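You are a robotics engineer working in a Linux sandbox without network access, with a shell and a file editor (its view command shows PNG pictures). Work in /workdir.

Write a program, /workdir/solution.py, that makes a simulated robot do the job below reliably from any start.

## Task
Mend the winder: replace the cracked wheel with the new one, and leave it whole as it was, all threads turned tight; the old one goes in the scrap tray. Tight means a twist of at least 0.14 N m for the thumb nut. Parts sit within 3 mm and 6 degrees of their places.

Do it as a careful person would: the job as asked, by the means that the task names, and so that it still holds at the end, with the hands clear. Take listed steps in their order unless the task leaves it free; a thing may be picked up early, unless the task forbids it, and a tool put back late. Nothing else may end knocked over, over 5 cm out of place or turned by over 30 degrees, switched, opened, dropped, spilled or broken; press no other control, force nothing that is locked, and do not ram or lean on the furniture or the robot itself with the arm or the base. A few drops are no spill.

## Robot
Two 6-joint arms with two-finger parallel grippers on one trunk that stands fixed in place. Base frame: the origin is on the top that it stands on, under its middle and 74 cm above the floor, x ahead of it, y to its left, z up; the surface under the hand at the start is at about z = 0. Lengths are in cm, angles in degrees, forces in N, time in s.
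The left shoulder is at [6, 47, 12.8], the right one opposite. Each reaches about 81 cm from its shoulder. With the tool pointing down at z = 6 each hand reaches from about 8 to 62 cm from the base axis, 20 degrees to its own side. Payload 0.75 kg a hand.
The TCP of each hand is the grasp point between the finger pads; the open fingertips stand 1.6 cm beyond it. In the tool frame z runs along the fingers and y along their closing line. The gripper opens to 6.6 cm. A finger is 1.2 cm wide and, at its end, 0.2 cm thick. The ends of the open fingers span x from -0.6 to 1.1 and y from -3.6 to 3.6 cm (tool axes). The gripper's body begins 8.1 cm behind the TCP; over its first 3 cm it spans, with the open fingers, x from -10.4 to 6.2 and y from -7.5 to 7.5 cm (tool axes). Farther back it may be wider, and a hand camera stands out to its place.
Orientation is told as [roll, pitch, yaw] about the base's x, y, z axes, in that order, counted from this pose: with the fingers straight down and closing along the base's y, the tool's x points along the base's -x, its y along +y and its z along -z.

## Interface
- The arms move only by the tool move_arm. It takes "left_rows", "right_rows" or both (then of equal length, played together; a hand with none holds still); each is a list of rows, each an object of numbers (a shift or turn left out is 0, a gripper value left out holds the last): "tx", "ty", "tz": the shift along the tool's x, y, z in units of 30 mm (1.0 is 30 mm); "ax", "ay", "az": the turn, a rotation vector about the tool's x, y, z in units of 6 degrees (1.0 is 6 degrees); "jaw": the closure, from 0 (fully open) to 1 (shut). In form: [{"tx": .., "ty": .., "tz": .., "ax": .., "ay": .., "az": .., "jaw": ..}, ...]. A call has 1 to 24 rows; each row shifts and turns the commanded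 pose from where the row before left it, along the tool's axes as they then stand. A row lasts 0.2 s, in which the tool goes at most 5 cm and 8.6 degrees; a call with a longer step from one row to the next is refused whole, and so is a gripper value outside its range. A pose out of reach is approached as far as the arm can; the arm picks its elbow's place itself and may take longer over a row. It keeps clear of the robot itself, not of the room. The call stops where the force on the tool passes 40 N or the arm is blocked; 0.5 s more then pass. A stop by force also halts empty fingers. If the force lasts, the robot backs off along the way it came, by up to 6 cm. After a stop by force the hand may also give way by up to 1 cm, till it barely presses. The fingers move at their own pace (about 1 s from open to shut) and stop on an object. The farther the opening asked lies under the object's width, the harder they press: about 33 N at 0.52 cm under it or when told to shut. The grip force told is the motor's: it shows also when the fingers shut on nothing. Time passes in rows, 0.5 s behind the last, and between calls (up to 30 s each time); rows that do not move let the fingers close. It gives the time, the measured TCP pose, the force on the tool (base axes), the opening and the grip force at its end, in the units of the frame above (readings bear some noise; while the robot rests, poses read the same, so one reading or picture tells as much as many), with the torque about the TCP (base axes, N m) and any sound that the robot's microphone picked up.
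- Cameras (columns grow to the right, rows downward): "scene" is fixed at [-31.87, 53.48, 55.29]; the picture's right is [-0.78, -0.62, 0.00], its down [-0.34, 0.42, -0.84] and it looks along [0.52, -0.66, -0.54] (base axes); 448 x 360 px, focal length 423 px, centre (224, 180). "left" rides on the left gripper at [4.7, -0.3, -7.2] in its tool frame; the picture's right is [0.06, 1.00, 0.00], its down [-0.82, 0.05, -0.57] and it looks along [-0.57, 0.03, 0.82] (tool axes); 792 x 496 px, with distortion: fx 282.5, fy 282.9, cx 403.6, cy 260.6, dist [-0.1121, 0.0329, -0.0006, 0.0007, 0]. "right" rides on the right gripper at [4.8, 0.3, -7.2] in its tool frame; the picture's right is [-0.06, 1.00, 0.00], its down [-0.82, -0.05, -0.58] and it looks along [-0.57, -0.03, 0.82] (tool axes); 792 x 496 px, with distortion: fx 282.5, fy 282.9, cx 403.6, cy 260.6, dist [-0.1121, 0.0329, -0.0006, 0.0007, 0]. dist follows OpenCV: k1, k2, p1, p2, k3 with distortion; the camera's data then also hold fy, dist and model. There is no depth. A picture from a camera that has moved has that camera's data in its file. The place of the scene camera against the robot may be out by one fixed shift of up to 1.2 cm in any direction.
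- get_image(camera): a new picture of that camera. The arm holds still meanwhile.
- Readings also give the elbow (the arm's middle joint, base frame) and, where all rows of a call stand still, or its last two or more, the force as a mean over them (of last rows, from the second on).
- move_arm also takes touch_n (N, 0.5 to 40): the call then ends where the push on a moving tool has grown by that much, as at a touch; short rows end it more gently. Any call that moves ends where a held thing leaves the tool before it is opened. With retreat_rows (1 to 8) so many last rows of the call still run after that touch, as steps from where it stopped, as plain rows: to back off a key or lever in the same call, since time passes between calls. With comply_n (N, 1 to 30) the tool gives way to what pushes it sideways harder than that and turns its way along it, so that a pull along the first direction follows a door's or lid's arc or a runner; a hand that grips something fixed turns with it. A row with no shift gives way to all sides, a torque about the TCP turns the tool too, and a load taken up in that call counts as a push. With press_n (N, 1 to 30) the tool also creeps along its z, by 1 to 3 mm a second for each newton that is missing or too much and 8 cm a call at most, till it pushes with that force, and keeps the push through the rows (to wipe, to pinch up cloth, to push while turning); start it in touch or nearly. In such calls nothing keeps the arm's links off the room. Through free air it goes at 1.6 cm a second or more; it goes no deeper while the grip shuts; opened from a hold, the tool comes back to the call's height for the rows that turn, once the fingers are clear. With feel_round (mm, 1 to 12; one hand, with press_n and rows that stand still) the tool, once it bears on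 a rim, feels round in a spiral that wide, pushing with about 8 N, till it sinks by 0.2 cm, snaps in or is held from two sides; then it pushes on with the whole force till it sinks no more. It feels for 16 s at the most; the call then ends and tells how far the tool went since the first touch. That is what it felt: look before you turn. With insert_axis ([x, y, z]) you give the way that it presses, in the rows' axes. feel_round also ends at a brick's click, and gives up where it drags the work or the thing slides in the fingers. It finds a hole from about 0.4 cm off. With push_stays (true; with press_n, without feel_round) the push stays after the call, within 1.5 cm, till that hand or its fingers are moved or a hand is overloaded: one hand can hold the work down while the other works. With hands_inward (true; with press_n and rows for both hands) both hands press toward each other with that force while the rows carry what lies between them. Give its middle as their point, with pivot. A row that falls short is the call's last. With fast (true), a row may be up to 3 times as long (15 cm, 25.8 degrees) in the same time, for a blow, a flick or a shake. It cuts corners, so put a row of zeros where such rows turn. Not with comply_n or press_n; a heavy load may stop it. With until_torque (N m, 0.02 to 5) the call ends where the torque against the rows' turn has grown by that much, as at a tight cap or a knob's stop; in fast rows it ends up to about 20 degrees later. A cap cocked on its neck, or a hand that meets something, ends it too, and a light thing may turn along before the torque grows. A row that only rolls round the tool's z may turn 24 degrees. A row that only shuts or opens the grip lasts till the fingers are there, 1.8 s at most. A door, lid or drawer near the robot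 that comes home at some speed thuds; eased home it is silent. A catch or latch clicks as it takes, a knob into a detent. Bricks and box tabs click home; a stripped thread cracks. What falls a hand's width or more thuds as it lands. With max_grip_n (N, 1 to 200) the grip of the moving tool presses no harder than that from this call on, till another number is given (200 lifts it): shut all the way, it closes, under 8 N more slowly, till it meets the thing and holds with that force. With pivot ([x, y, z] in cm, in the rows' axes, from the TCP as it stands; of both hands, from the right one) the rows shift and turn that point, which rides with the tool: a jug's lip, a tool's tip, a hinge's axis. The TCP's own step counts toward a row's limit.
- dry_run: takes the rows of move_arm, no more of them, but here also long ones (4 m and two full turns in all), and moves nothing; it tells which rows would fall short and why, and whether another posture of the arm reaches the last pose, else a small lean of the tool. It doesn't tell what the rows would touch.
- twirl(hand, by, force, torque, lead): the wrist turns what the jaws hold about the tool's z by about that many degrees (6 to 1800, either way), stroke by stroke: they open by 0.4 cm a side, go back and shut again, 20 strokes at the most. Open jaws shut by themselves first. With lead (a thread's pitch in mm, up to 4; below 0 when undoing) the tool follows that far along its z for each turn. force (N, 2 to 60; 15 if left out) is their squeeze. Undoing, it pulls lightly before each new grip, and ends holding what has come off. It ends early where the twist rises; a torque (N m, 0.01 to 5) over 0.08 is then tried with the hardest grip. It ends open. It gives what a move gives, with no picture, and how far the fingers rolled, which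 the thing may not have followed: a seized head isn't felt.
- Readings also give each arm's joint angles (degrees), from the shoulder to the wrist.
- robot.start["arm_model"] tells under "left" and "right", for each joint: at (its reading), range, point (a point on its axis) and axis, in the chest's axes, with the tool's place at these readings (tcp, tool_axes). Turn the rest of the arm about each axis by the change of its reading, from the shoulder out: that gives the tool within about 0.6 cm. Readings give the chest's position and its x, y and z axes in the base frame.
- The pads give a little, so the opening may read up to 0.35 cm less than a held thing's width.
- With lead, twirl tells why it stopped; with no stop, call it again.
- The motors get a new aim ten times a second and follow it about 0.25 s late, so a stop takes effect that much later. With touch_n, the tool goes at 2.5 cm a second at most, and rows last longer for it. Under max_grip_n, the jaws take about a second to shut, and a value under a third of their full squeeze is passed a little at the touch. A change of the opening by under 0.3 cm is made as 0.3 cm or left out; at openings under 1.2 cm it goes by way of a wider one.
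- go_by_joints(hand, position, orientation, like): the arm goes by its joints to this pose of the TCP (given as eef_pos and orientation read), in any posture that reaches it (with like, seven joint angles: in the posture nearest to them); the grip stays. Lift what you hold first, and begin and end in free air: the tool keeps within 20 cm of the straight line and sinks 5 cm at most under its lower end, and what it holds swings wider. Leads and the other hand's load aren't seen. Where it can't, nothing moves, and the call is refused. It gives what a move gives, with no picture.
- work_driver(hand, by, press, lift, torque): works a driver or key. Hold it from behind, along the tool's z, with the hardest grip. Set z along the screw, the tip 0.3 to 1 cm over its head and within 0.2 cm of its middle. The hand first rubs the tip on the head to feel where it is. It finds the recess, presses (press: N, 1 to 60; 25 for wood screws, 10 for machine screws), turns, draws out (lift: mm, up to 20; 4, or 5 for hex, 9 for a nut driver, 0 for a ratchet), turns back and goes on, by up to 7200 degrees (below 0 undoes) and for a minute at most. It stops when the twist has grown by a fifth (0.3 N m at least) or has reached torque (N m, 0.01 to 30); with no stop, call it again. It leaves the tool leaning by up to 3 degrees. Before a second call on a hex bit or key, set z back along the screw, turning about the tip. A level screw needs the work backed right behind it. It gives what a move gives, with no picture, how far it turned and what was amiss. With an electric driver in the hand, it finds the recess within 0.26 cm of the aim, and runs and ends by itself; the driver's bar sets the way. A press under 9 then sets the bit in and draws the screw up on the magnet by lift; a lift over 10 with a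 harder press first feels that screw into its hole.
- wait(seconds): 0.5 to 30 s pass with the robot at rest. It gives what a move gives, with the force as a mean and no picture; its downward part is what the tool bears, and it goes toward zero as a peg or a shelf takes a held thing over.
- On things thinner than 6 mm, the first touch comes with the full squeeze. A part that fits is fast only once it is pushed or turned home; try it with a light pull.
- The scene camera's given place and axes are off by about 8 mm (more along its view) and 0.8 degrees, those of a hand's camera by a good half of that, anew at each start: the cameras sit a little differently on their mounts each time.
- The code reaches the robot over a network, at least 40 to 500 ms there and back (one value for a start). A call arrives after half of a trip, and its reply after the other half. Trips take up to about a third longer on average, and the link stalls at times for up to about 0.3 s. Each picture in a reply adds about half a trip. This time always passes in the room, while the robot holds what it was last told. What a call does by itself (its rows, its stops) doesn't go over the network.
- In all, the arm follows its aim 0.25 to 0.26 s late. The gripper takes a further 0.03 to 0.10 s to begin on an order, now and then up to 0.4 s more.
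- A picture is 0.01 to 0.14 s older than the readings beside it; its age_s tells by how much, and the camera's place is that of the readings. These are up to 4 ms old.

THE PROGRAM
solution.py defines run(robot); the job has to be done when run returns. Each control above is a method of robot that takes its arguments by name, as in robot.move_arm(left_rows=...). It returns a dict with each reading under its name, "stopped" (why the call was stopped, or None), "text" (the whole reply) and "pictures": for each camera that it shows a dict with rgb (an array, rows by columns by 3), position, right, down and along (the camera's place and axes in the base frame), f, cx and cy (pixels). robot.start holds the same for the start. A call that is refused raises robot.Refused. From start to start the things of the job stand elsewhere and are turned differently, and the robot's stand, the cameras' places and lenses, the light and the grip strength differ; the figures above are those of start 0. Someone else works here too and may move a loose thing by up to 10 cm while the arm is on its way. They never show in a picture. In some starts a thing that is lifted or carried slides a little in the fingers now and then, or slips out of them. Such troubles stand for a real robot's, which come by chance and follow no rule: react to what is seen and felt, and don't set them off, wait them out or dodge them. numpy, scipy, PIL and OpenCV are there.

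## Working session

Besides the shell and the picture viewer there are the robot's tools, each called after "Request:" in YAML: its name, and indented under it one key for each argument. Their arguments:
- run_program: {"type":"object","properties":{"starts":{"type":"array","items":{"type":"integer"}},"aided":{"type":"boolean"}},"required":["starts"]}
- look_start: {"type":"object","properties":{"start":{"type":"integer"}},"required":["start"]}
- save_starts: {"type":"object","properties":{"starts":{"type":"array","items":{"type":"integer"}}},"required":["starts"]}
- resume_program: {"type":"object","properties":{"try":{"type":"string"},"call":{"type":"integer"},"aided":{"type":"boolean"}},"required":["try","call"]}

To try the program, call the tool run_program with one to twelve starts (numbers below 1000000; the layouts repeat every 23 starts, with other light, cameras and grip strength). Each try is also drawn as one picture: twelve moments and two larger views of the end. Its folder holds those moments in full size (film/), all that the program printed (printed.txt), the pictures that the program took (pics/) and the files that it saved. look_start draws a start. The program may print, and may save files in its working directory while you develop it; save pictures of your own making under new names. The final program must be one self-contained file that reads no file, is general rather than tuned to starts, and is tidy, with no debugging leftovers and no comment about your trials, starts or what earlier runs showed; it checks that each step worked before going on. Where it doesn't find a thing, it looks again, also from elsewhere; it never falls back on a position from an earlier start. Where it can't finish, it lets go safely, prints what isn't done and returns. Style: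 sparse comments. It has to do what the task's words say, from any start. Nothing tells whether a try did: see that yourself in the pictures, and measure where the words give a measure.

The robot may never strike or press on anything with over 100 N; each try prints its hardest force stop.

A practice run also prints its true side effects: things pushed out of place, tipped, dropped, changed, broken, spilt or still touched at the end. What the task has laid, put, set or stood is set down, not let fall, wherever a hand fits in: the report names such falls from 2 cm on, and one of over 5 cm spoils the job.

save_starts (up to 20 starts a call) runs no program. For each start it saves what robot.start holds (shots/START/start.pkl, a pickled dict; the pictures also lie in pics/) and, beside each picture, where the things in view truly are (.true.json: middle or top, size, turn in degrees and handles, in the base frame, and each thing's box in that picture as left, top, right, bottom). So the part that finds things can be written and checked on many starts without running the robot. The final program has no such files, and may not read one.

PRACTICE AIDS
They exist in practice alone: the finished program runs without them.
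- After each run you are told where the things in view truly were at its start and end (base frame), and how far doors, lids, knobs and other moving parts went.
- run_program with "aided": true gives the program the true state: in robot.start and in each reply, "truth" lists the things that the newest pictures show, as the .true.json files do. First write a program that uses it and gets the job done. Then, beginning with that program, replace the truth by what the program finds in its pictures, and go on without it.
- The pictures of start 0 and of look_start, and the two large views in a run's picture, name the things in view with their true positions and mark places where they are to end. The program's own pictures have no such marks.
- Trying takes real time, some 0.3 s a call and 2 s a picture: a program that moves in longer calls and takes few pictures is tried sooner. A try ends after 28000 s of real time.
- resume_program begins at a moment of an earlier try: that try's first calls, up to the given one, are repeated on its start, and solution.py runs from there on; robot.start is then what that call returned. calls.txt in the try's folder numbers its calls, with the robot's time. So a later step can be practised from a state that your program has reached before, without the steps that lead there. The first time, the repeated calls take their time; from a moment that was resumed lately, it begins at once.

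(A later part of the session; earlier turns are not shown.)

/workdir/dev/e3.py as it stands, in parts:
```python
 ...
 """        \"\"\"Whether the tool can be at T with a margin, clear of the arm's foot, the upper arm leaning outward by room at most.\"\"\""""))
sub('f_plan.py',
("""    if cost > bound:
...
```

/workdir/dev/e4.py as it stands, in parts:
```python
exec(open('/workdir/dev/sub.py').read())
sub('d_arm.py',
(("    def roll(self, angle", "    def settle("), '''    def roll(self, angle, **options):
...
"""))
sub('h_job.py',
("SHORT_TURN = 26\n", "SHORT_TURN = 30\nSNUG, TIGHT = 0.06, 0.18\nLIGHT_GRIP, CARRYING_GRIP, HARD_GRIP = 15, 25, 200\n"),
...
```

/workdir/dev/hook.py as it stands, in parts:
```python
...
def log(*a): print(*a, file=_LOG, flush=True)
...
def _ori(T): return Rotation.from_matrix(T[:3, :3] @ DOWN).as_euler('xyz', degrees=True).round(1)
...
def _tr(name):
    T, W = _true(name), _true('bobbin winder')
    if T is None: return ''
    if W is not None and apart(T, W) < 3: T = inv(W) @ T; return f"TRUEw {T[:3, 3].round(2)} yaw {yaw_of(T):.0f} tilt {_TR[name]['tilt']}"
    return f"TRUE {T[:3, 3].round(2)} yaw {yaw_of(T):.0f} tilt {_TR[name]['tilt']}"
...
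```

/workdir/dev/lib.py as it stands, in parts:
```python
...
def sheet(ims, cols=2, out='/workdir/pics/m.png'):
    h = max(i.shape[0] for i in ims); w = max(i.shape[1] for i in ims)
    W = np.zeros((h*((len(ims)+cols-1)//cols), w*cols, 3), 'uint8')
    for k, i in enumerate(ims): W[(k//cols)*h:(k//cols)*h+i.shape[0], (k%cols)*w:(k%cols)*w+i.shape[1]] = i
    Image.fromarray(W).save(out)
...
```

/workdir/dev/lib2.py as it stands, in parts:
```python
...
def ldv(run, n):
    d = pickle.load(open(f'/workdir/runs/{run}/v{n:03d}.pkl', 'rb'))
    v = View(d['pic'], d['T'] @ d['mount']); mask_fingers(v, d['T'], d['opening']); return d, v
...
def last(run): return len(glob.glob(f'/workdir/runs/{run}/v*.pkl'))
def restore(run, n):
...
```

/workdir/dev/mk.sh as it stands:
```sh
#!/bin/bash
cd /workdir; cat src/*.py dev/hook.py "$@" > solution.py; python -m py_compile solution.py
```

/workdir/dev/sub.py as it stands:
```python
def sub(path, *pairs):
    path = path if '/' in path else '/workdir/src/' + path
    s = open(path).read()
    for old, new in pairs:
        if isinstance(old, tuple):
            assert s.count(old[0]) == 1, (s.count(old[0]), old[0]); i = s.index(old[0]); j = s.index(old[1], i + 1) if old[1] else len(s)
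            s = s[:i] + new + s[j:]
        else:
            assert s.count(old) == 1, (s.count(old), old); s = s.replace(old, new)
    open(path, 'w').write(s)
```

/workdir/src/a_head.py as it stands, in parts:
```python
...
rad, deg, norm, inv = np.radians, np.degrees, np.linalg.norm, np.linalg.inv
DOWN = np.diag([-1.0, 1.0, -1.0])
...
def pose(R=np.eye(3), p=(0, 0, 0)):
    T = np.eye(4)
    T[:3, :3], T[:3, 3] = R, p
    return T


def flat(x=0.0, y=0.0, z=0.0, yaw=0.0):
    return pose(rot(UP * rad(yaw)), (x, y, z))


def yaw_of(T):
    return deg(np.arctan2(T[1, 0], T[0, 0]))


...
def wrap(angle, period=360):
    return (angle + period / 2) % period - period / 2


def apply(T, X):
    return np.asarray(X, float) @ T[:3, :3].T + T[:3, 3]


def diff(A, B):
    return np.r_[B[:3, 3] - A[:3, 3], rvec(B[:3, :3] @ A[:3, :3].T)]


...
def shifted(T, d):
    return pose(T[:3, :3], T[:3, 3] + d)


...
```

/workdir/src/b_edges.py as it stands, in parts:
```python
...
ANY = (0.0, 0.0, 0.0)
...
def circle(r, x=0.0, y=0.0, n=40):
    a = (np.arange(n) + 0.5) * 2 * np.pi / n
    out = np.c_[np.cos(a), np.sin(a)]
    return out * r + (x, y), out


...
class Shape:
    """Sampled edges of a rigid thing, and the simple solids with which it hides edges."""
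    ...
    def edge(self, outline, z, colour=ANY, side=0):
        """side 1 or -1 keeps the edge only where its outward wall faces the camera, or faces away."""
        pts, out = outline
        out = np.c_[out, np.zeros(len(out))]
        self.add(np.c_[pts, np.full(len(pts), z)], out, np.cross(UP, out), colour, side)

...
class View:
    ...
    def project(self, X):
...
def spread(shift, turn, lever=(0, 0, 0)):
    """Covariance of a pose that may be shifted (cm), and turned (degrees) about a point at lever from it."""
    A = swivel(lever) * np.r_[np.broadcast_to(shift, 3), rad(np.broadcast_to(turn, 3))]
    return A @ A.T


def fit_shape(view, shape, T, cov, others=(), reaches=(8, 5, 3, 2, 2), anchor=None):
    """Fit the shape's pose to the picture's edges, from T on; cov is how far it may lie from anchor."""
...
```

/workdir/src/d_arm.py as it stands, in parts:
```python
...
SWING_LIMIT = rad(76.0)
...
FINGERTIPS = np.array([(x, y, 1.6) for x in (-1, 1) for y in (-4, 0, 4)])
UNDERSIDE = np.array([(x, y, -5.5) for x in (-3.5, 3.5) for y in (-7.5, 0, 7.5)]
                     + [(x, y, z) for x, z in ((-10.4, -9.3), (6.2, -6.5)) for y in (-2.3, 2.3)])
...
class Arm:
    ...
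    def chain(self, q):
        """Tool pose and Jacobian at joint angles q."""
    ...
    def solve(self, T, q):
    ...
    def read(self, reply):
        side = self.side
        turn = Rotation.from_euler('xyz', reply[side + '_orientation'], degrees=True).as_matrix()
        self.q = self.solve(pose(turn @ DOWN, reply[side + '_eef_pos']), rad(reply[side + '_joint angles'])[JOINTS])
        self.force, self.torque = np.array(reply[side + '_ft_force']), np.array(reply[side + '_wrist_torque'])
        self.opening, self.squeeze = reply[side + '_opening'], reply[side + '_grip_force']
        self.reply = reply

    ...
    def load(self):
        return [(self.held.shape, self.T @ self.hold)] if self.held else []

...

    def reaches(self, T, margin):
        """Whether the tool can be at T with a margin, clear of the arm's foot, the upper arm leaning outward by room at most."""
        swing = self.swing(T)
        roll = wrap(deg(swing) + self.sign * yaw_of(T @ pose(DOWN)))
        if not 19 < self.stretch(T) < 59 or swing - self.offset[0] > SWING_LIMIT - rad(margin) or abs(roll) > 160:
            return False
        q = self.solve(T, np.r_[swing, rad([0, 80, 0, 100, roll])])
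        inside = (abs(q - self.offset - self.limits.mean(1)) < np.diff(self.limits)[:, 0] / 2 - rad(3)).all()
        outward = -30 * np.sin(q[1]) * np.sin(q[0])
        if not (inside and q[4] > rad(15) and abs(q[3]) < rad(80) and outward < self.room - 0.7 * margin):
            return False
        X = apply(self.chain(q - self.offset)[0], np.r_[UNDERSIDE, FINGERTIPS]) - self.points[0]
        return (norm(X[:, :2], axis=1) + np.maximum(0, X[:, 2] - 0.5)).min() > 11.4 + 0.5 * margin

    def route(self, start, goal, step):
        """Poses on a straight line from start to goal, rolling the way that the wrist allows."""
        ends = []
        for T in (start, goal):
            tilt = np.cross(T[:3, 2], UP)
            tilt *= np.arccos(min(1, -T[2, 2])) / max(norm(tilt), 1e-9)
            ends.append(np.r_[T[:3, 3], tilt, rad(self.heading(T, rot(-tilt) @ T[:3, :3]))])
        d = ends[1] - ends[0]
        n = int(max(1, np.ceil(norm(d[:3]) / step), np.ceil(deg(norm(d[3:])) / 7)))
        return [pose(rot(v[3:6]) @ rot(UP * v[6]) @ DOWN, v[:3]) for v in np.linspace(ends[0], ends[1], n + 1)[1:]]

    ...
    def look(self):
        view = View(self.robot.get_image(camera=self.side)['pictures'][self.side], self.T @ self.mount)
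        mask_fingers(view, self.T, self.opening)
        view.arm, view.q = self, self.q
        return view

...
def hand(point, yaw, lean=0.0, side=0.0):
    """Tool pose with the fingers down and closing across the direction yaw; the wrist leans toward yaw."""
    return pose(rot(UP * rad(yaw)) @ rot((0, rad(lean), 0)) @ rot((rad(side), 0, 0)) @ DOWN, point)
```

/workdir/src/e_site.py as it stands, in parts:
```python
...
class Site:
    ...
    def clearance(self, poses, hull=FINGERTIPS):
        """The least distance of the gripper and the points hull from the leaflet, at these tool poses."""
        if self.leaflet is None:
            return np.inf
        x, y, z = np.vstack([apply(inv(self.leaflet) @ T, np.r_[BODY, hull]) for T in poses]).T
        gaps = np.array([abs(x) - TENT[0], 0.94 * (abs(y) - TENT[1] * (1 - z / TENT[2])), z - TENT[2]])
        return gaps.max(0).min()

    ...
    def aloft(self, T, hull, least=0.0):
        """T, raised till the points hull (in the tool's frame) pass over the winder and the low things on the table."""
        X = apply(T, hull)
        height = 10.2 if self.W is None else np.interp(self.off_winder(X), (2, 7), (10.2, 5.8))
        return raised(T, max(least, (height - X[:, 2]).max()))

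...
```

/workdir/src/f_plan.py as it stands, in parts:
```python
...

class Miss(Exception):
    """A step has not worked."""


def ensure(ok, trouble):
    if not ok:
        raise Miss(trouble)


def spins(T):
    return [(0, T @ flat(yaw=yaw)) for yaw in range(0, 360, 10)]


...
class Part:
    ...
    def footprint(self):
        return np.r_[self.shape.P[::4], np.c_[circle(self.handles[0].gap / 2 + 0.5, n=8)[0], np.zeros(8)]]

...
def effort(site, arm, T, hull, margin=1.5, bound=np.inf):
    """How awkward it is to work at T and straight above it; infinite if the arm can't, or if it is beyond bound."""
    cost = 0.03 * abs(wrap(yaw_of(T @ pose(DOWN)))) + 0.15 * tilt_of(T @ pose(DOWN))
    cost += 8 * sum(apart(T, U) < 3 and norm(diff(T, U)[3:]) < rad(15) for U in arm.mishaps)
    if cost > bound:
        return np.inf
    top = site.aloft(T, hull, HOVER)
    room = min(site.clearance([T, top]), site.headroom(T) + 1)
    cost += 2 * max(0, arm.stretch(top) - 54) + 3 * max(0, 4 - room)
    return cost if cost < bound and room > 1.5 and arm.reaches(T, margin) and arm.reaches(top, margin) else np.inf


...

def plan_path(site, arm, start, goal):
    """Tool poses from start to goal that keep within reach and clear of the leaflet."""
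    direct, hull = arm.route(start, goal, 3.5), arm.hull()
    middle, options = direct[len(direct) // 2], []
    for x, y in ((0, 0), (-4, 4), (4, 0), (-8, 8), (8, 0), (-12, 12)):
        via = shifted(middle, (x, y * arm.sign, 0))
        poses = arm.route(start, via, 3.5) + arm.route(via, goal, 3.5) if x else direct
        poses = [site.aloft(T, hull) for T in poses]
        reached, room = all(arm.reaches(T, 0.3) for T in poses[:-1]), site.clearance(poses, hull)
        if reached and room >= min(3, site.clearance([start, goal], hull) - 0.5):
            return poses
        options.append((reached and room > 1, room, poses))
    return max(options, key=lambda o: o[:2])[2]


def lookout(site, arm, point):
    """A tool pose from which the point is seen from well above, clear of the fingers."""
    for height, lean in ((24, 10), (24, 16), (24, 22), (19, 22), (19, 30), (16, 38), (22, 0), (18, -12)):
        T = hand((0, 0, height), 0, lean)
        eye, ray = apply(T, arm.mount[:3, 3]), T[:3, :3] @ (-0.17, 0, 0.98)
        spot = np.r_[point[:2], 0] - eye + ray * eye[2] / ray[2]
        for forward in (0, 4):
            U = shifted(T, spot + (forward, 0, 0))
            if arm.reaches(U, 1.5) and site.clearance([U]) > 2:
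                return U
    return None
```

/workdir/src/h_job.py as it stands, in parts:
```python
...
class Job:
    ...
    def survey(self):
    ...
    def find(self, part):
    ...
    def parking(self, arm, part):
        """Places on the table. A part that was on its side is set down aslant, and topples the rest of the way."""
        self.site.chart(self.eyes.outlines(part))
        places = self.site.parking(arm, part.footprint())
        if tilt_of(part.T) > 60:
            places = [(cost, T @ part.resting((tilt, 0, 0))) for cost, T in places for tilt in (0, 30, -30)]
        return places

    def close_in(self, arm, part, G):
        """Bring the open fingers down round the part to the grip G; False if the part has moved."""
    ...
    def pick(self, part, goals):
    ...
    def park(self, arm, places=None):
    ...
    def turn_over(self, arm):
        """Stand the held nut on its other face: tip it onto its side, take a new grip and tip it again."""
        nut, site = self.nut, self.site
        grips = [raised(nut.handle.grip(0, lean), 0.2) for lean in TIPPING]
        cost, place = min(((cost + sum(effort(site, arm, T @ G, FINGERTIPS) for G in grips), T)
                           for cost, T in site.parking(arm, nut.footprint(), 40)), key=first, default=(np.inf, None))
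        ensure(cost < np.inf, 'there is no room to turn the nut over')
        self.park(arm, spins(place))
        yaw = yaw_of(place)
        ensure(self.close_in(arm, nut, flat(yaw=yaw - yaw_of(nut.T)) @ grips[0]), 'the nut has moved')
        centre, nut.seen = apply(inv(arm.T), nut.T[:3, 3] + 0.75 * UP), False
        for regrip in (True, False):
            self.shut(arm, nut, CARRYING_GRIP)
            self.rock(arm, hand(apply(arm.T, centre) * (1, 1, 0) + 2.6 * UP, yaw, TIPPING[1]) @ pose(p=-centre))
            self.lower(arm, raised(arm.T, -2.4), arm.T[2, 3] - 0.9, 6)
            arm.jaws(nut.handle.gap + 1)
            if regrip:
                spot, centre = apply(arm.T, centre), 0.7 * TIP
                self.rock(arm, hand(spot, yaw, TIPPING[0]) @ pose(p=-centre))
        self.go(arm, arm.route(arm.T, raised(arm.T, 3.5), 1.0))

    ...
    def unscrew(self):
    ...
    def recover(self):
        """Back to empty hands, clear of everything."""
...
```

```bash
cd /workdir; cp -r src src_bak4; cat > /tmp/e.py <<'E'
exec(open('/workdir/dev/sub.py').read())
sub('d_arm.py',(("    def reaches(self, T, margin):","    def route("),'''    def strain(self, T, margin):
        """How far (cm or degrees) T is beyond the arm's range less a margin; the upper arm may lean outward by room."""
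        swing, stretch = self.swing(T), self.stretch(T)
        roll = wrap(deg(swing) + self.sign * yaw_of(T @ pose(DOWN)))
        beyond = max(abs(stretch - 39) - 20, deg(swing - self.offset[0] - SWING_LIMIT) + margin, (abs(roll) - 160) / 10)
        if beyond > 0:
            return beyond
        q = self.solve(T, np.r_[swing, rad([0, 80, 0, 100, roll])])
        joints = abs(q - self.offset - self.limits.mean(1)) - np.diff(self.limits)[:, 0] / 2
        outward = -30 * np.sin(q[1]) * np.sin(q[0])
        X = apply(self.chain(q - self.offset)[0], np.r_[UNDERSIDE, FINGERTIPS]) - self.points[0]
        from_foot = (norm(X[:, :2], axis=1) + np.maximum(0, X[:, 2] - 0.5)).min()
        return max(0, deg(joints).max() + 3, 15 - deg(q[4]), abs(deg(q[3])) - 80,
                   3 * (outward - self.room + 0.7 * margin), 3 * (11.4 + 0.5 * margin - from_foot))

    def reaches(self, T, margin):
        return not self.strain(T, margin)

'''))
sub('f_plan.py',("room > 1.5 and","room > 1.2 + 0.4 * margin and"),
(("def plan_path(","def lookout("),'''def plan_path(site, arm, start, goal):
    """Tool poses from start to goal that keep within reach and clear of the leaflet; else the best there are, slowly."""
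    direct, hull = arm.route(start, goal, 3.5), arm.hull()
    wanted = min(3, site.clearance([start, goal], hull) - 0.5)

    def detour(by, step):
        via = shifted(direct[len(direct) // 2], by * (1, arm.sign, 1))
        poses = arm.route(start, via, step) + arm.route(via, goal, step) if by.any() else arm.route(start, goal, step)
        return [site.aloft(T, hull) for T in poses]

    options = []
    for by in DETOURS:
        poses = detour(by, 3.5)
        fault = max(wanted - site.clearance(poses, hull), 0, *(arm.strain(T, 0.3) for T in poses[:-1]))
        if not fault:
            return poses
        options.append((fault, by))
    return detour(min(options, key=first)[1], 1.2)


'''),
("\n\n\nclass Miss","""
DETOURS = [np.zeros(3)] + [np.multiply(way, size) for size in (4, 8, 12) for way in ((-1, 1, 0), (1, 0, 0), (0.6, -0.6, -0.6), (0, -1, 0))]


class Miss"""))
E
python3 /tmp/e.py; cat dev/lib.py | head -20; cat > /tmp/a.py <<'E'
exec(open('/workdir/dev/lib2.py').read())
import itertools
rng=np.random.default_rng(0)
for run,n in (('031_start149',50),('029_start125',20),('029_start130',50),('029_start127',50)):
    j,v,d=restore(run,n); s=j.site
    res=Counter(); worst=[]
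    t0=time.time()
    for a in j.arms:
        a.held=None
        def rnd():
            while True:
                T=hand((rng.uniform(8,45),a.sign*rng.uniform(-8,45),rng.choice([3,3,8,24])),rng.uniform(-90,90),rng.choice([0,0,10,20]))
                T=s.aloft(T,a.hull())
                if a.reaches(T,1.5) and s.clearance([T])>1.5: return T
        for k in range(60):
            A=rnd() if k%2 else hand((27,35*a.sign,24),0,10); B=rnd()
            P=plan_path(s,a,A,B); f=max(a.strain(T,.3) for T in P); c=s.clearance(P)
            res[(f>0, c<1)]+=1
            if f>0: worst.append(round(f,1))
    print(run,[a.room for a in j.arms],dict(res),sorted(worst),round(time.time()-t0))
E
python3 /tmp/a.py
```

```text
import pickle, glob, sys, os
for f in sorted(glob.glob('/workdir/src/*.py')): exec(compile(open(f).read(), f, 'exec'))
from PIL import Image
np.set_printoptions(suppress=True, linewidth=200, precision=3)
def readpose(d, h): return pose(Rotation.from_euler('xyz', d[h+'_orientation'], degrees=True).as_matrix() @ DOWN, d[h+'_eef_pos'])
def ld(f):
    d = pickle.load(open(f, 'rb')); return d, d['pictures'][d['hand']]
def overlay(view, items, scale=2, crop=None, gamma=0.8):
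    im = (255*(view.rgb/255.)**gamma).astype('uint8')
    im = cv2.resize(im, None, fx=scale, fy=scale, interpolation=cv2.INTER_CUBIC)
    for k, (shape, T) in enumerate(items):
        idx = view.visible(shape, T, [o for j, o in enumerate(items) if j != k])
        if not len(idx): continue
        uv, n = view.normals(shape, T, idx); off, w = view.find_edges(uv, n, shape.colour[idx], 2)
        for p, o, ww in zip(uv, off, w):
            c = (0,255,0) if ww > .5 and abs(o) < 1.1 else ((255,255,0) if ww > .1 and abs(o) < 1.1 else (255,0,255))
            cv2.circle(im, tuple((((p+.5)*scale-.5)*8).round().astype(int)), 10, c, -1, cv2.LINE_AA, 3)
    if crop: im = im[int(crop[1]*scale):int(crop[3]*scale), int(crop[0]*scale):int(crop[2]*scale)]
    return im
def sheet(ims, cols=2, out='/workdir/pics/m.png'):
031_start149 [np.float64(9.0), 5.0] {(False, np.False_): 111, (np.True_, np.False_): 4, (False, np.True_): 5} [np.float64(0.2), np.float64(0.8), np.float64(1.1), np.float64(1.1)] 7
029_start125 [5.0, np.float64(13.5)] {(False, np.False_): 118, (False, np.True_): 2} [] 5
029_start130 [5.0, np.float64(14.0)] {(False, np.False_): 120} [] 4
029_start127 [5.0, np.float64(15.0)] {(False, np.False_): 120} [] 3
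```

```bash
cd /workdir; cat > /tmp/e.py <<'E'
exec(open('/workdir/dev/sub.py').read())
sub('h_job.py',(("        cost, place = min(((cost + sum(","        centre, nut.seen ="),'''
        def easiest_place(places, margin):
            cost, T = min(((cost + sum(effort(site, arm, T @ G, FINGERTIPS, margin) for G in grips), T) for cost, T in places),
                          key=first, default=(np.inf, None))
            ensure(cost < np.inf, 'there is no room to turn the nut over')
            return T

        self.park(arm, spins(easiest_place(site.parking(arm, nut.footprint(), 40), 2.5)))
        yaw = yaw_of(easiest_place(spins(flat(*nut.T[:3, 3])), 1))
        ensure(self.close_in(arm, nut, flat(yaw=yaw - yaw_of(nut.T)) @ grips[0]), 'the nut has moved')
'''))
E
python3 /tmp/e.py; cat > dev/flip2.py <<'E'


# ---- dev: turn the nut over and over
_rock = Job.rock
def _peek(s, arm, tag):
    arm.look(); log('  PEEK', tag, arm.T[:3, 3].round(2), _ori(arm.T), arm.opening, _tr('thumb nut'), _TR.get('thumb nut', {}).get('centre'))
def _rk(s, arm, T):
    _peek(s, arm, 'before'); _rock(s, arm, T); _peek(s, arm, 'after')
Job.rock = _rk
def _mend(s):
    s.survey(); arm = s.unscrew()
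    for k in range(6):
        try:
            if k:
                s.find(s.nut); arm = s.pick(s.nut, lambda arm: s.parking(arm, s.nut))
            log('FLIP', k, _tr('thumb nut'))
            s.turn_over(arm); _peek(s, arm, 'end')
        except Miss as e:
            log('FAILED', e); s.recover()
Job.mend = _mend
E
sh dev/mk.sh dev/flip2.py; grep -h -A1 "lower" runs/02[89]_*/log.txt | grep -c nut; for r in runs/02[389]_start*; do awk '/PUT_ON thumb nut/{f=1} f&&/MOUNT/{g=1} g&&/lower/{h=1} h&&/in_hand/{print; exit}' $r/log.txt; done | sed -E 's/.*at w(\[[^]]*\]).*TRUEw (\[[^]]*\]).*/\1 \2/' | tr '\n' ';'
```

```text
0
[-0.23 -0.07  7.47] [-0.27 -0.19  7.5 ];[0.05 0.04 7.03] [ 0.03 -0.03  7.  ];[-0.12 -0.11  7.45] [-0.18 -0.42  7.6 ];   in_hand  0.82/43 hold [-0.06  0.01  1.94] [ 0.2 -8.4 -0.1] at [43.81 34.52  5.65] [ 0.1 -2.4  0.2] TRUE [43.1 34.2  5.7] yaw -164 tilt 0;[-0.06  0.15  6.95] [-0.04 -0.04  7.  ];[-0.09  0.08  7.08] [0.   0.05 7.1 ];[-0.    0.04  7.07] [-0.01  0.01  7.  ];[-0.01  0.12  7.04] [-0.01 -0.04  7.  ];[-0.   0.2  6.9] [ 0.06 -0.01  7.1 ];[-0.02  0.15  7.37] [ 0.  -0.1  7.4];[0.06 0.08 6.99] [-0.01 -0.02  7.  ];[-0.13 -0.13  7.42] [-0.09 -0.34  7.6 ];[-0.2  -0.22  7.55] [-0.23 -0.42  7.5 ];[0.03 0.03 7.04] [-0.01  0.01  7.  ];[-0.01  0.09  7.07] [-0.11 -0.03  7.  ];[0.07 0.16 7.06] [0.06 0.01 7.  ];[ 0.01 -0.08  7.07] [-0.01 -0.02  7.  ];[0.04 0.11 6.91] [-0.01  0.01  7.  ];[-0.05  0.13  6.95] [ 0.02 -0.07  7.  ];[0.   0.09 7.04] [0.   0.02 7.  ];[0.01 0.14 6.92] [-0.01  0.01  7.  ];[0.03 0.14 6.92] [0.   0.11 7.  ];   in_hand  0.79/43 hold [-0.12 -0.02  1.93] [ 0.3 -5.   0.5] at [ 25.29 -34.2    6.01] [-0.  -2.  -0.1] TRUE [ 24.4 -34.1   6.2] yaw 175 tilt 0;[0.05 0.07 7.04] [-0.01 -0.02  7.  ];[0.07 0.01 7.09] [ 0.02 -0.07  7.1 ];[0.09 0.18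 6.91] [-0.06 -0.02  7.  ];[0.06 0.07 7.16] [-0.01 -0.02  7.  ];
```

Request:
run_program:
  starts: [146,148,149,150]
  aided: true

```text
start 146: the program ran to its end; ended at 541 s after 374 calls; force stops 3, the hardest at 42 N; side effects: none; picture: runs/032_start146/film.png
truly, at the start (base frame, cm): bobbin winder middle [19.2, -1.9, 3.8], turned -92.0 degrees; new wheel middle [16.8, -27.9, 2.5], turned 121.0 degrees; bearing bridge middle [19.3, 1.1, 4.1], turned -92.0 degrees; crank middle [19.3, 1.6, 7.2], turned -92.0 degrees; thumb nut middle [19.3, 1.1, 7.0], turned -92.0 degrees; cracked wheel middle [19.3, 1.1, 3.5], turned -92.0 degrees; scrap tray top [8.6, 21.7, 0.4], turned -95.0 degrees; winder leaflet middle [40.8, 2.6, 13.3], turned -93.0 degrees; spare wheel board middle [17.1, -21.8, 1.0], turned -64.0 degrees; scrap tray middle [8.6, 21.7, 1.3], turned -95.0 degrees
truly, at the end (base frame, cm): bobbin winder middle [19.2, -1.9, 3.8], turned -92.0 degrees; new wheel middle [16.8, -27.9, 2.5], turned 121.0 degrees; bearing bridge middle [19.3, 1.1, 4.1], turned -92.0 degrees; crank middle [19.3, 1.6, 7.2], turned -92.0 degrees; thumb nut middle [26.6, 42.5, 0.8], turned -79.0 degrees; cracked wheel middle [19.3, 1.1, 3.5], turned -92.0 degrees; scrap tray top [8.6, 21.7, 0.4], turned -95.0 degrees; spare wheel board middle [17.1, -21.8, 1.0], turned -64.0 degrees; scrap tray middle [8.6, 21.7, 1.3], turned -95.0 degrees; winder leaflet middle [40.8, 2.6, 13.3], turned -93.0 degrees
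The winder is mended and the cracked wheel is in the scrap tray.

start 148: the program ran to its end; ended at 720 s after 372 calls; force stops 1, the hardest at 41 N; side effects: none; picture: runs/032_start148/film.png
truly, at the start (base frame, cm): bobbin winder middle [14.3, -0.4, 3.8], turned -80.0 degrees; new wheel middle [13.3, -28.0, 2.4], turned -59.0 degrees; bearing bridge middle [13.8, 2.5, 4.1], turned -80.0 degrees; crank middle [13.7, 3.0, 7.2], turned -80.0 degrees; thumb nut middle [13.8, 2.5, 7.0], turned -80.0 degrees; cracked wheel middle [13.8, 2.5, 3.5], turned -80.0 degrees; scrap tray top [21.7, 20.5, 0.4], turned -93.0 degrees; winder leaflet middle [46.0, 0.3, 13.3], turned -84.0 degrees; scrap tray middle [21.7, 20.5, 1.3], turned -93.0 degrees; spare wheel board middle [20.2, -30.9, 1.0], turned -81.0 degrees
truly, at the end (base frame, cm): bobbin winder middle [14.2, 0.0, 3.8], turned -81.0 degrees; new wheel middle [13.3, -28.0, 2.4], turned -59.0 degrees; bearing bridge middle [13.7, 2.9, 4.1], turned -81.0 degrees; crank middle [13.6, 3.4, 7.2], turned -81.0 degrees; thumb nut middle [36.5, 37.6, 0.8], turned -58.0 degrees; cracked wheel middle [13.7, 2.9, 3.5], turned -81.0 degrees; scrap tray top [21.7, 20.5, 0.4], turned -93.0 degrees; scrap tray middle [21.7, 20.5, 1.3], turned -93.0 degrees; spare wheel board middle [20.2, -30.9, 1.0], turned -81.0 degrees; winder leaflet middle [46.0, 0.3, 13.3], turned -84.0 degrees
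The winder is mended and the cracked wheel is in the scrap tray.

start 149: the program ran to its end; ended at 716 s after 477 calls; force stops 0; side effects: none; picture: runs/032_start149/film.png
truly, at the start (base frame, cm): bobbin winder middle [15.3, 0.5, 3.8], turned -86.0 degrees; new wheel middle [12.8, -21.0, 2.2], turned -130.0 degrees; bearing bridge middle [15.1, 3.5, 4.1], turned -86.0 degrees; crank middle [15.0, 4.0, 7.2], turned -86.0 degrees; thumb nut middle [15.1, 3.5, 7.0], turned -86.0 degrees; cracked wheel middle [15.1, 3.5, 3.5], turned -86.0 degrees; scrap tray top [16.4, 24.6, 0.4], turned -69.0 degrees; winder leaflet middle [40.0, -5.6, 13.3], turned -96.0 degrees; scrap tray middle [16.4, 24.6, 1.3], turned -69.0 degrees; spare wheel board middle [18.5, -27.4, 1.0], turned -121.0 degrees
truly, at the end (base frame, cm): 
The winder is mended and the cracked wheel is in the scrap tray.

start 150: the program ran to its end; ended at 496 s after 301 calls; force stops 0; side effects: none; picture: runs/032_start150/film.png
truly, at the start (base frame, cm): bobbin winder middle [23.7, -3.9, 3.8], turned -105.0 degrees; new wheel middle [21.2, -25.5, 2.5], turned 72.0 degrees; bearing bridge middle [24.4, -1.0, 4.1], turned -105.0 degrees; crank middle [24.6, -0.5, 7.2], turned -105.0 degrees; thumb nut middle [24.4, -1.0, 7.0], turned -105.0 degrees; cracked wheel middle [24.4, -1.0, 3.5], turned -105.0 degrees; scrap tray top [13.9, 17.1, 0.4], turned -69.0 degrees; winder leaflet middle [46.1, 0.0, 13.3], turned -92.0 degrees; spare wheel board middle [23.0, -30.5, 1.0], turned -105.0 degrees; scrap tray middle [13.9, 17.1, 1.3], turned -69.0 degrees
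truly, at the end (base frame, cm): bobbin winder middle [23.6, -3.8, 3.8], turned -105.0 degrees; new wheel middle [21.2, -25.5, 2.5], turned 72.0 degrees; bearing bridge middle [24.4, -0.9, 4.1], turned -105.0 degrees; crank middle [24.5, -0.4, 7.2], turned -105.0 degrees; thumb nut middle [35.9, 34.0, 0.8], turned -100.0 degrees; cracked wheel middle [24.4, -0.9, 3.5], turned -105.0 degrees; scrap tray top [13.9, 17.1, 0.4], turned -69.0 degrees; spare wheel board middle [23.0, -30.5, 1.0], turned -105.0 degrees; scrap tray middle [13.9, 17.1, 1.3], turned -69.0 degrees; winder leaflet middle [46.1, 0.0, 13.3], turned -92.0 degrees
The winder is mended and the cracked wheel is in the scrap tray.
```

```bash
cd /workdir; for s in 146 148 149 150; do echo == $s; grep -E "^FLIP|^FAILED|PEEK (end)|MISS" runs/032_start$s/log.txt | sed -E 's/  +/ /g; s/\[ /[/g' | cut -c1-150 | head -24; done
```

```text
== 146
FLIP 0 TRUEw [-0.49 -0.22 10.1 ] yaw 104 tilt 1
 PEEK end [35.12 37.63 5.96] [-0.4 -33.8 -150.4] 4.9 TRUE [34.7 38. 0. ] yaw -92 tilt 180 [34.7, 38.0, 0.8]
FLIP 1 TRUE [34.9 38.6 6.4] yaw -93 tilt 179
 PEEK end [27.39 41.6 6.08] [0.5 -32.4 89. ] 4.9 TRUE [27. 42.2 0. ] yaw 79 tilt 0 [27.0, 42.2, 0.8]
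FLIP 2 TRUE [26.9 42.4 5.8] yaw 79 tilt 0
 PEEK end [27.07 41.71 6.12] [0.2 -32.4 89.9] 4.9 TRUE [26.5 42.3 0. ] yaw -80 tilt 180 [26.5, 42.3, 0.8]
FLIP 3 TRUE [26.1 42.4 6.1] yaw -80 tilt 179
 PEEK end [26.74 41.66 6.27] [1.3 -32.4 89. ] 4.9 TRUE [26.5 42. 0. ] yaw 77 tilt 0 [26.5, 42.0, 0.8]
FLIP 4 TRUE [26.5 41.9 5.5] yaw 78 tilt 0
 PEEK end [27.07 41.5 5.92] [0.3 -32.3 89.7] 4.9 None
!! MISS in take : the thumb nut slipped out
FAILED the thumb nut slipped out
== 148
FLIP 0 TRUEw [-0.78 -0.21 10.3 ] yaw 76 tilt 1
 PEEK end [38.62 34.26 5.61] [0.1 -31.5 19.5] 4.9 None
FLIP 1 TRUE [39.1 34.7 5.9] yaw -38 tilt 180
!! MISS in turn_over : there is no room to turn the nut over 0.69/45
FAILED there is no room to turn the nut over
FLIP 2 TRUE [39.4 34.7 5.9] yaw -42 tilt 180
!! MISS in turn_over : there is no room to turn the nut over 0.66/43
FAILED there is no room to turn the nut over
FLIP 3 TRUE [40.9 38.9 6.2] yaw -47 tilt 180
!! MISS in turn_over : there is no room to turn the nut over 0.64/43 0.23/16 0.33/22 0.27/18 0.00/0 0.44/29 0.20/13 0.14/9 0.21/14 0.20/13 0.15/9 0.06
FAILED there is no room to turn the nut over
FLIP 4 TRUE [36.2 38.2 5.9] yaw -53 tilt 180
!! MISS in turn_over : there is no room to turn the nut over 0.72/47
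FAILED there is no room to turn the nut over
FAILED the fingers did not close on the thumb nut
== 149
FLIP 0 TRUEw [-0.61 -0.05 10.2 ] yaw 109 tilt 1
!! MISS in close_in : the fingers met something over the thumb nut
FAILED the fingers met something over the thumb nut
FLIP 1 TRUE [35. 31.9 5.9] yaw -50 tilt 0
 PEEK end [29.14 37.9 5.97] [-0.8 -32.1 -69.6] 4.81 TRUE [29.7 37.9 0. ] yaw 119 tilt 180 [29.7, 37.9, 0.8]
FLIP 2 TRUE [29.5 38.3 6.2] yaw 120 tilt 180
 PEEK end [36.63 32.58 5.76] [0.5 -32.4 109.4] 4.91 TRUE [36.9 33.1 0. ] yaw -81 tilt 0 [36.9, 33.1, 0.8]
FLIP 3 TRUE [36.7 33.2 5.9] yaw -81 tilt 0
 PEEK end [35.76 32.97 5.95] [-0.3 -31.9 10.2] 4.91 None
FLIP 4 TRUE [36.1 33.6 5.7] yaw -68 tilt 179
 PEEK end [36.98 33.36 6.05] [-0. -32.2 -120.1] 4.83 TRUE [36.9 33.5 0. ] yaw 22 tilt 0 [36.9, 33.5, 0.8]
FLIP 5 TRUE [36.7 33.5 5.8] yaw 22 tilt 1
 PEEK end [36.46 33.68 5.93] [0.1 -32. -120. ] 4.9 None
== 150
FLIP 0 TRUEw [-0.08 -0.1 10. ] yaw 93 tilt 0
 PEEK end [37.04 33.36 5.88] [-0.1 -32.1 11.2] 4.84 None
FLIP 1 TRUE [36.5 34.2 6. ] yaw -81 tilt 180
!! MISS in turn_over : there is no room to turn the nut over 0.67/44
FAILED there is no room to turn the nut over
FLIP 2 TRUE [37. 33.9 5.7] yaw -84 tilt 179
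!! MISS in turn_over : there is no room to turn the nut over 0.63/41
FAILED there is no room to turn the nut over
FLIP 3 TRUE [36.7 34.1 5.8] yaw -84 tilt 180
!! MISS in turn_over : there is no room to turn the nut over 0.64/43
FAILED there is no room to turn the nut over
FLIP 4 TRUE [36.9 34. 5.7] yaw -82 tilt 180
!! MISS in turn_over : there is no room to turn the nut over 0.65/42
FAILED there is no room to turn the nut over
FLIP 5 TRUE [37. 33.6 5.9] yaw -81 tilt 180
 PEEK end [36.2 33.76 6.62] [0.6 -31.4 0.6] 4.89 TRUE [35.9 34. 0. ] yaw -100 tilt 0 [35.9, 34.0, 0.8]
```

```bash
cd /workdir; grep -h -B3 "passed\|over 40\|force on the tool reached" runs/032_start14[68]/log.txt | cut -c1-170 | head -20; grep -h -c "stopped" runs/032_start146/log.txt; grep -h "stopped" runs/032_start14[68]/log.txt | grep -v "changed by\|torque" | cut -c1-200 | head; grep -n -B4 "MISS in turn_over" runs/032_start150/log.txt | head -6 | cut -c1-170; grep -n -B8 "MISS in close_in" runs/032_start149/log.txt | cut -c1-170
```

```text
      [276] l [35.42 37.68  1.85] [-0.  -0.2  0.1] F [-1.6  1.3 19.3] Mz 0.32 op 3.95 1.1 
      [277] l [35.41 37.67  1.85] [ 0.1 -0.1 -0.2] F [-12.1   5.2  21. ] Mz 0.02 op 3.95 0.6 
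      [278] l [35.41 37.67  1.84] [ 0.1 -0.1 -0.2] F [-8.4  4.1 29.6] Mz 0.02 op 3.95 2.0 
      [280] l [35.48 37.86  1.84] [ 0.1 -0.1  0.1] F [-3.   1.2  2. ] Mz 0.0 op 2.75 16.5 stopped in row 1 (left hand): the force on the tool passed its limit a
--
      [534] l [27.5  41.92  1.83] [-0.  -0.3  0.1] F [ 1.5 -0.3 -1.3] Mz 0.05 op 3.8 0.0 stopped in row 1 (left hand): the force on the tool changed by as much
  lower left  1.6 10.0 touched True dz 0.39 
      [535] l [27.5  41.91  1.81] [-0.  -0.3  0.1] F [-13.1   1.8  31.6] Mz 0.24 op 3.85 0.8  stops so far: 1, the hardest at 40 N
      [536] l [27.5  41.92  1.82] [-0.  -0.2  0.1] F [ 1.9 -0.7 -0.1] Mz 0.02 op 3.83 0.3 stopped in row 1 (left hand): the force on the tool passed its limit a
      [537] l [27.5  41.91  1.81] [-0.  -0.2  0.1] F [-10.3   1.7  29. ] Mz 0.25 op 3.85 0.4  stops so far: 2, the hardest at 42 N
      [538] l [27.53 42.15  1.81] [ 0.2 -0.2 -0.1] F [0.8 1.5 1. ] Mz -0.02 op 2.75 7.1 stopped in row 1 (left hand): the force on the tool passed its limit a
--
      [713] l [36.7  37.51  1.53] [0.2 0.3 0.5] F [-14.9   5.1  17.1] Mz -0.01 op 3.82 0.9 
      [714] l [36.7  37.49  1.53] [-0.1  0.2  0.4] F [-7.  -0.1 28.1] Mz 0.34 op 3.87 1.5 
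      [715] l [36.69 37.49  1.52] [0.  0.1 0.3] F [-11.7   1.   35. ] Mz 0.51 op 3.86 1.1 
      [717] l [36.72 37.67  1.55] [ 0.3  0.  -0.1] F [-3.3  1.7  3.9] Mz 0.04 op 3.3 0.1 stopped in row 1 (left hand): the force on the tool passed its limit a
27
      [280] l [35.48 37.86  1.84] [ 0.1 -0.1  0.1] F [-3.   1.2  2. ] Mz 0.0 op 2.75 16.5 stopped in row 1 (left hand): the force on the tool passed its limit a
      [536] l [27.5  41.92  1.82] [-0.  -0.2  0.1] F [ 1.9 -0.7 -0.1] Mz 0.02 op 3.83 0.3 stopped in row 1 (left hand): the force on the tool passed its limit a
      [538] l [27.53 42.15  1.81] [ 0.2 -0.2 -0.1] F [0.8 1.5 1. ] Mz -0.02 op 2.75 7.1 stopped in row 1 (left hand): the force on the tool passed its limit a
      [717] l [36.72 37.67  1.55] [ 0.3  0.  -0.1] F [-3.3  1.7  3.9] Mz 0.04 op 3.3 0.1 stopped in row 1 (left hand): the force on the tool passed its limit a
246-      [298] l [38.18 32.95  1.88] [ 0.7  1.9 -4.9] F [-6.4  2.3 -0.5] Mz 0.04 op 4.82 0.0 
247-      [299] l [37.93 32.99  5.04] [ 0.5  2.4 -5. ] F [-0.7 -1.  -4.7] Mz 0.06 op 4.82 0.1 
248-    look 35 left
249-   refit  thumb nut 0.67/44 True [38.16 33.01 -0.63] [ 0.  0. -5.] TRUE [37.1 33.6  0. ] yaw -85 tilt 180
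250:!! MISS in turn_over : there is no room to turn the nut over 0.67/44
--
292-   refit  thumb nut 0.92/58 False  TRUE [35.1 31.9  0. ] yaw -50 tilt 0
293-   search  thumb nut  12.0 0.92/58 0.25/15 0.27/15 0.09/6 True [34.97 31.53  0.01] [ 0.  0. -0.] TRUE [35.1 31.9  0. ] yaw -50 tilt 0
294-      [377] l [34.48 31.57  4.73] [  20.3   11.4 -127.1] F [ 6.3 -3.5 -2. ] Mz 0.01 op 3.91 0.1 
295-      [379] l [33.92 31.59  4.53] [  -0.2   44.  -179.2] F [ 1.4 -0.2  3.4] Mz -0.03 op 3.91 0.1 
296-      [380] l [33.86 31.52  4.5 ] [  -0.3   44.  -179.7] F [ 2.9 -5.1 -1.8] Mz 0.06 op 3.91 0.1 
297-      [382] l [33.83 31.63  3.01] [   0.    44.1 -179.1] F [ 0.4 -0.7 -0.9] Mz 0.13 op 3.91 0.0 stopped in row 6 (left hand): the force on the tool changed by as much
298-      [383] l [33.76 31.56  2.92] [  -0.3   43.7 -179.8] F [1.3 1.4 0.9] Mz 0.08 op 3.91 0.1 stopped in row 3 (left hand): the force on the tool changed by as much
299-  lower left  2.0 10.0 touched True dz 1.16 
300:!! MISS in close_in : the fingers met something over the thumb nut
```

```bash
cd /workdir; cat > dev/nutdata.py <<'E'
exec(open('/workdir/dev/lib2.py').read())
def nutviews(pats):
    out=[]
    for pat in pats:
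      for r in sorted(glob.glob('/workdir/runs/'+pat)):
        run=r.split('/')[-1]
        for n in range(1,last(run)+1):
            d=pickle.load(open(f'{r}/v{n:03d}.pkl','rb'))
            t=next((t for t in d['truth'] or [] if t['name']=='thumb nut' and 'centre' in t),None)
            if not t or 8<t['tilt']<172 or 'thumb nut' in d['mounted']: continue
            C=d['T']@d['mount']; dist=norm(C[:3,3]-t['centre'])
            if dist>19: continue
            out.append((run,n,d['held']=='thumb nut',t['tilt']>90,dist,t))
    return out
if __name__=='__main__':
    L=nutviews(['032_*','031_*','030_*','029_*']); pickle.dump(L,open('/tmp/nutviews.pkl','wb'))
    print(Counter((h,u) for _,_,h,u,_,_ in L))
    ims=[]
    for held in (True,False):
      for up in (False,True):
        S=[x for x in L if x[2]==held and x[3]==up and x[4]<14.5]; S=S[::max(1,len(S)//8)][:8]
        for run,n,h,u,dist,t in S:
            d,v=ldv(run,n)
            c=d['T']@d['hold'] if h else d['parts']['thumb nut']
            p=v.project(apply(c,(0,0,.9)) if norm(c[:3,3]-t['centre'])<2.5 else np.array(t['centre'])).astype(int)
            im=np.pad(v.rgb,((60,60),(60,60),(0,0)))[p[1]+5:p[1]+115,p[0]+5:p[0]+115]
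            ims.append(cv2.resize(im,None,fx=1.7,fy=1.7,interpolation=cv2.INTER_CUBIC))
    sheet(ims,8)
E
python3 dev/nutdata.py
```

```text
Counter({(False, False): 172, (True, False): 146, (False, True): 93, (True, True): 55})Traceback (most recent call last):
  File "/workdir/dev/nutdata.py", line 27, in <module>
    ims.append(cv2.resize(im,None,fx=1.7,fy=1.7,interpolation=cv2.INTER_CUBIC))
               ~~~~~~~~~~^^^^^^^^^^^^^^^^^^^^^^^^^^^^^^^^^^^^^^^^^^^^^^^^^^^^^
cv2.error: OpenCV(4.12.0) /io/opencv/modules/imgproc/src/resize.cpp:4208: error: (-215:Assertion failed) !ssize.empty() in function 'resize'
```

View /workdir/pics/m.png

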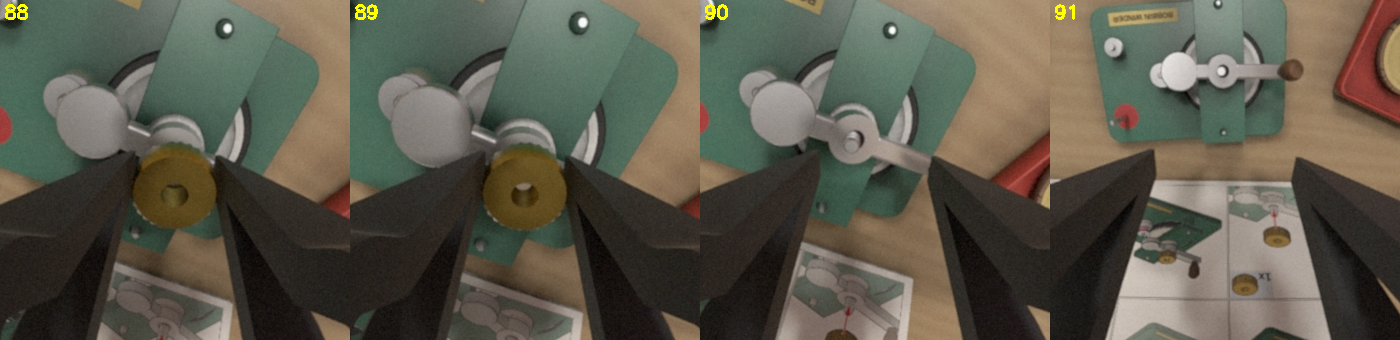

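```bash
cd /workdir; sed -i 's/^            im=np.pad/            p=np.clip(p,0,(791,495))\n            im=np.pad/' dev/nutdata.py; python3 dev/nutdata.py
```

```text
Counter({(False, False): 172, (True, False): 146, (False, True): 93, (True, True): 55})
```

View /workdir/pics/m.png

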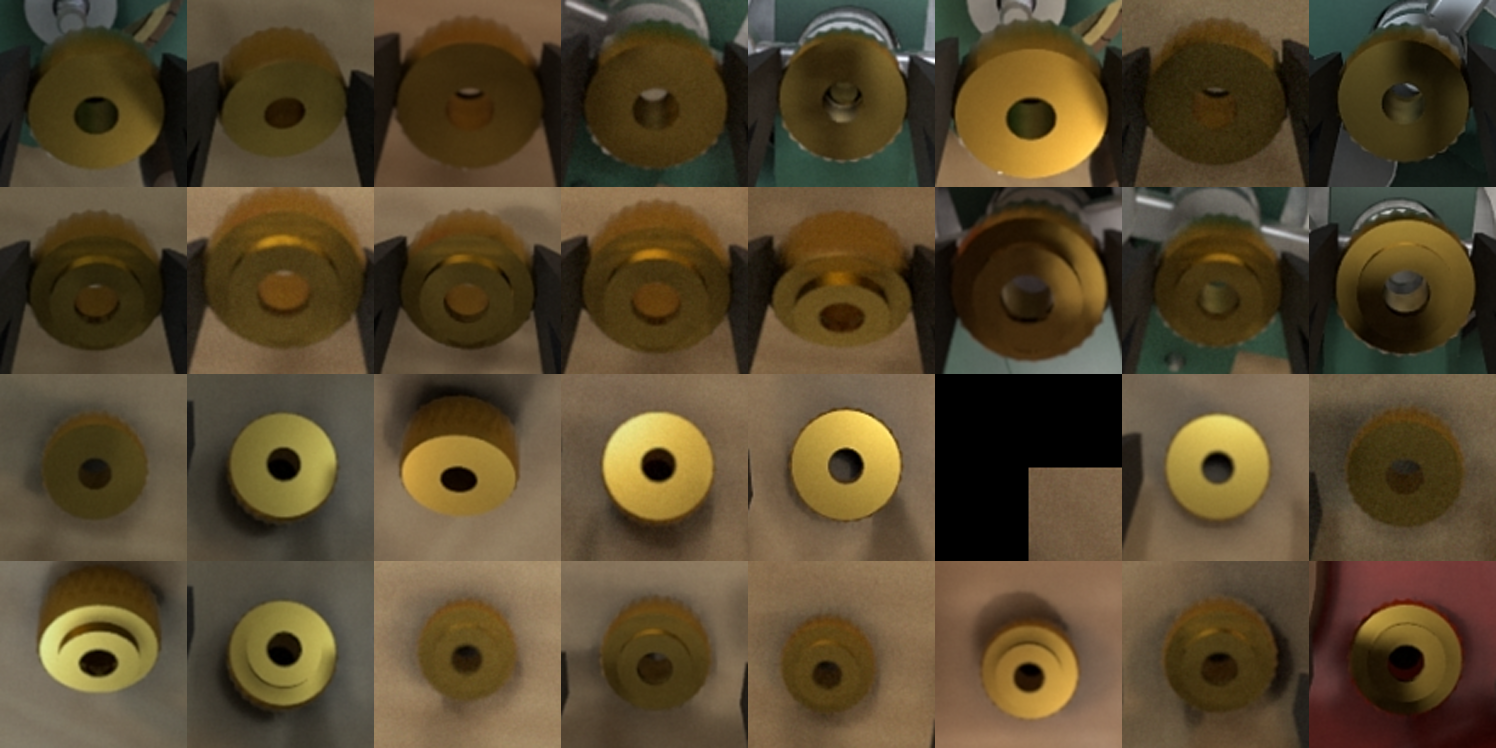

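```bash
cd /workdir; cat > /tmp/b.py <<'E'
exec(open('/workdir/dev/lib2.py').read())
L=pickle.load(open('/tmp/nutviews.pkl','rb'))
def inv_shape(rr=1.308,zr=1.2,rc=.85,zc=1.5,rh=.43,zb=0.05):
    S=Shape()
    S.edge(circle(rr,n=36),zr); S.edge(circle(1.37,n=28),zb,ANY,1); S.edge(circle(rh,n=18),zc); S.edge(circle(rc,n=24),zc)
    S.cylinders+=[(0,0,1.3,0,zr-.05),(0,0,rc-.02,0,zc-.05)]
    return S
D=[]
for run,n,h,u,dist,t in L:
    if h and u:
        d,v=ldv(run,n); v.C=d['mount']; D.append((v,d['hold']))
D=D[::2]
def ev(**k):
    S=inv_shape(**k); r=[]
    for v,H in D:
        f=max((fit_shape(v,S,shifted(H,(0,0,dz)),spread((.3,.06,.3),(1,4,1.5))) for dz in (0,-.25)),key=lambda f:f.merit); r.append(f.support)
    return np.mean(r)
p=dict(rr=1.308,zr=1.2,rc=.85,zc=1.5,rh=.43,zb=.05)
for it in range(2):
  for k,st in (('rc',.03),('zr',.05),('rh',.02),('rr',.02),('zb',.05)):
    vals=p[k]+st*np.arange(-2,3); sc=[ev(**{**p,k:x}) for x in vals]; p[k]=vals[np.argmax(sc)]; print(k,vals.round(2),np.round(sc,3))
print(p)
E
python3 /tmp/b.py
```

```text
rc [0.79 0.82 0.85 0.88 0.91] [0.606 0.597 0.641 0.752 0.787]
zr [1.1  1.15 1.2  1.25 1.3 ] [0.749 0.787 0.787 0.752 0.685]
rh [0.39 0.41 0.43 0.45 0.47] [0.708 0.749 0.787 0.792 0.75 ]
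rr [1.27 1.29 1.31 1.33 1.35] [0.688 0.763 0.792 0.791 0.788]
zb [-0.05  0.    0.05  0.1   0.15] [0.782 0.787 0.792 0.792 0.794]
rc [0.85 0.88 0.91 0.94 0.97] [0.644 0.759 0.794 0.732 0.673]
zr [1.1  1.15 1.2  1.25 1.3 ] [0.729 0.769 0.794 0.78  0.71 ]
rh [0.41 0.43 0.45 0.47 0.49] [0.748 0.787 0.794 0.744 0.644]
rr [1.27 1.29 1.31 1.33 1.35] [0.699 0.774 0.794 0.789 0.773]
zb [0.05 0.1  0.15 0.2  0.25] [0.792 0.792 0.794 0.784 0.775]
{'rr': np.float64(1.308), 'zr': np.float64(1.2), 'rc': np.float64(0.9099999999999999), 'zc': 1.5, 'rh': np.float64(0.45), 'zb': np.float64(0.15000000000000002)}
```

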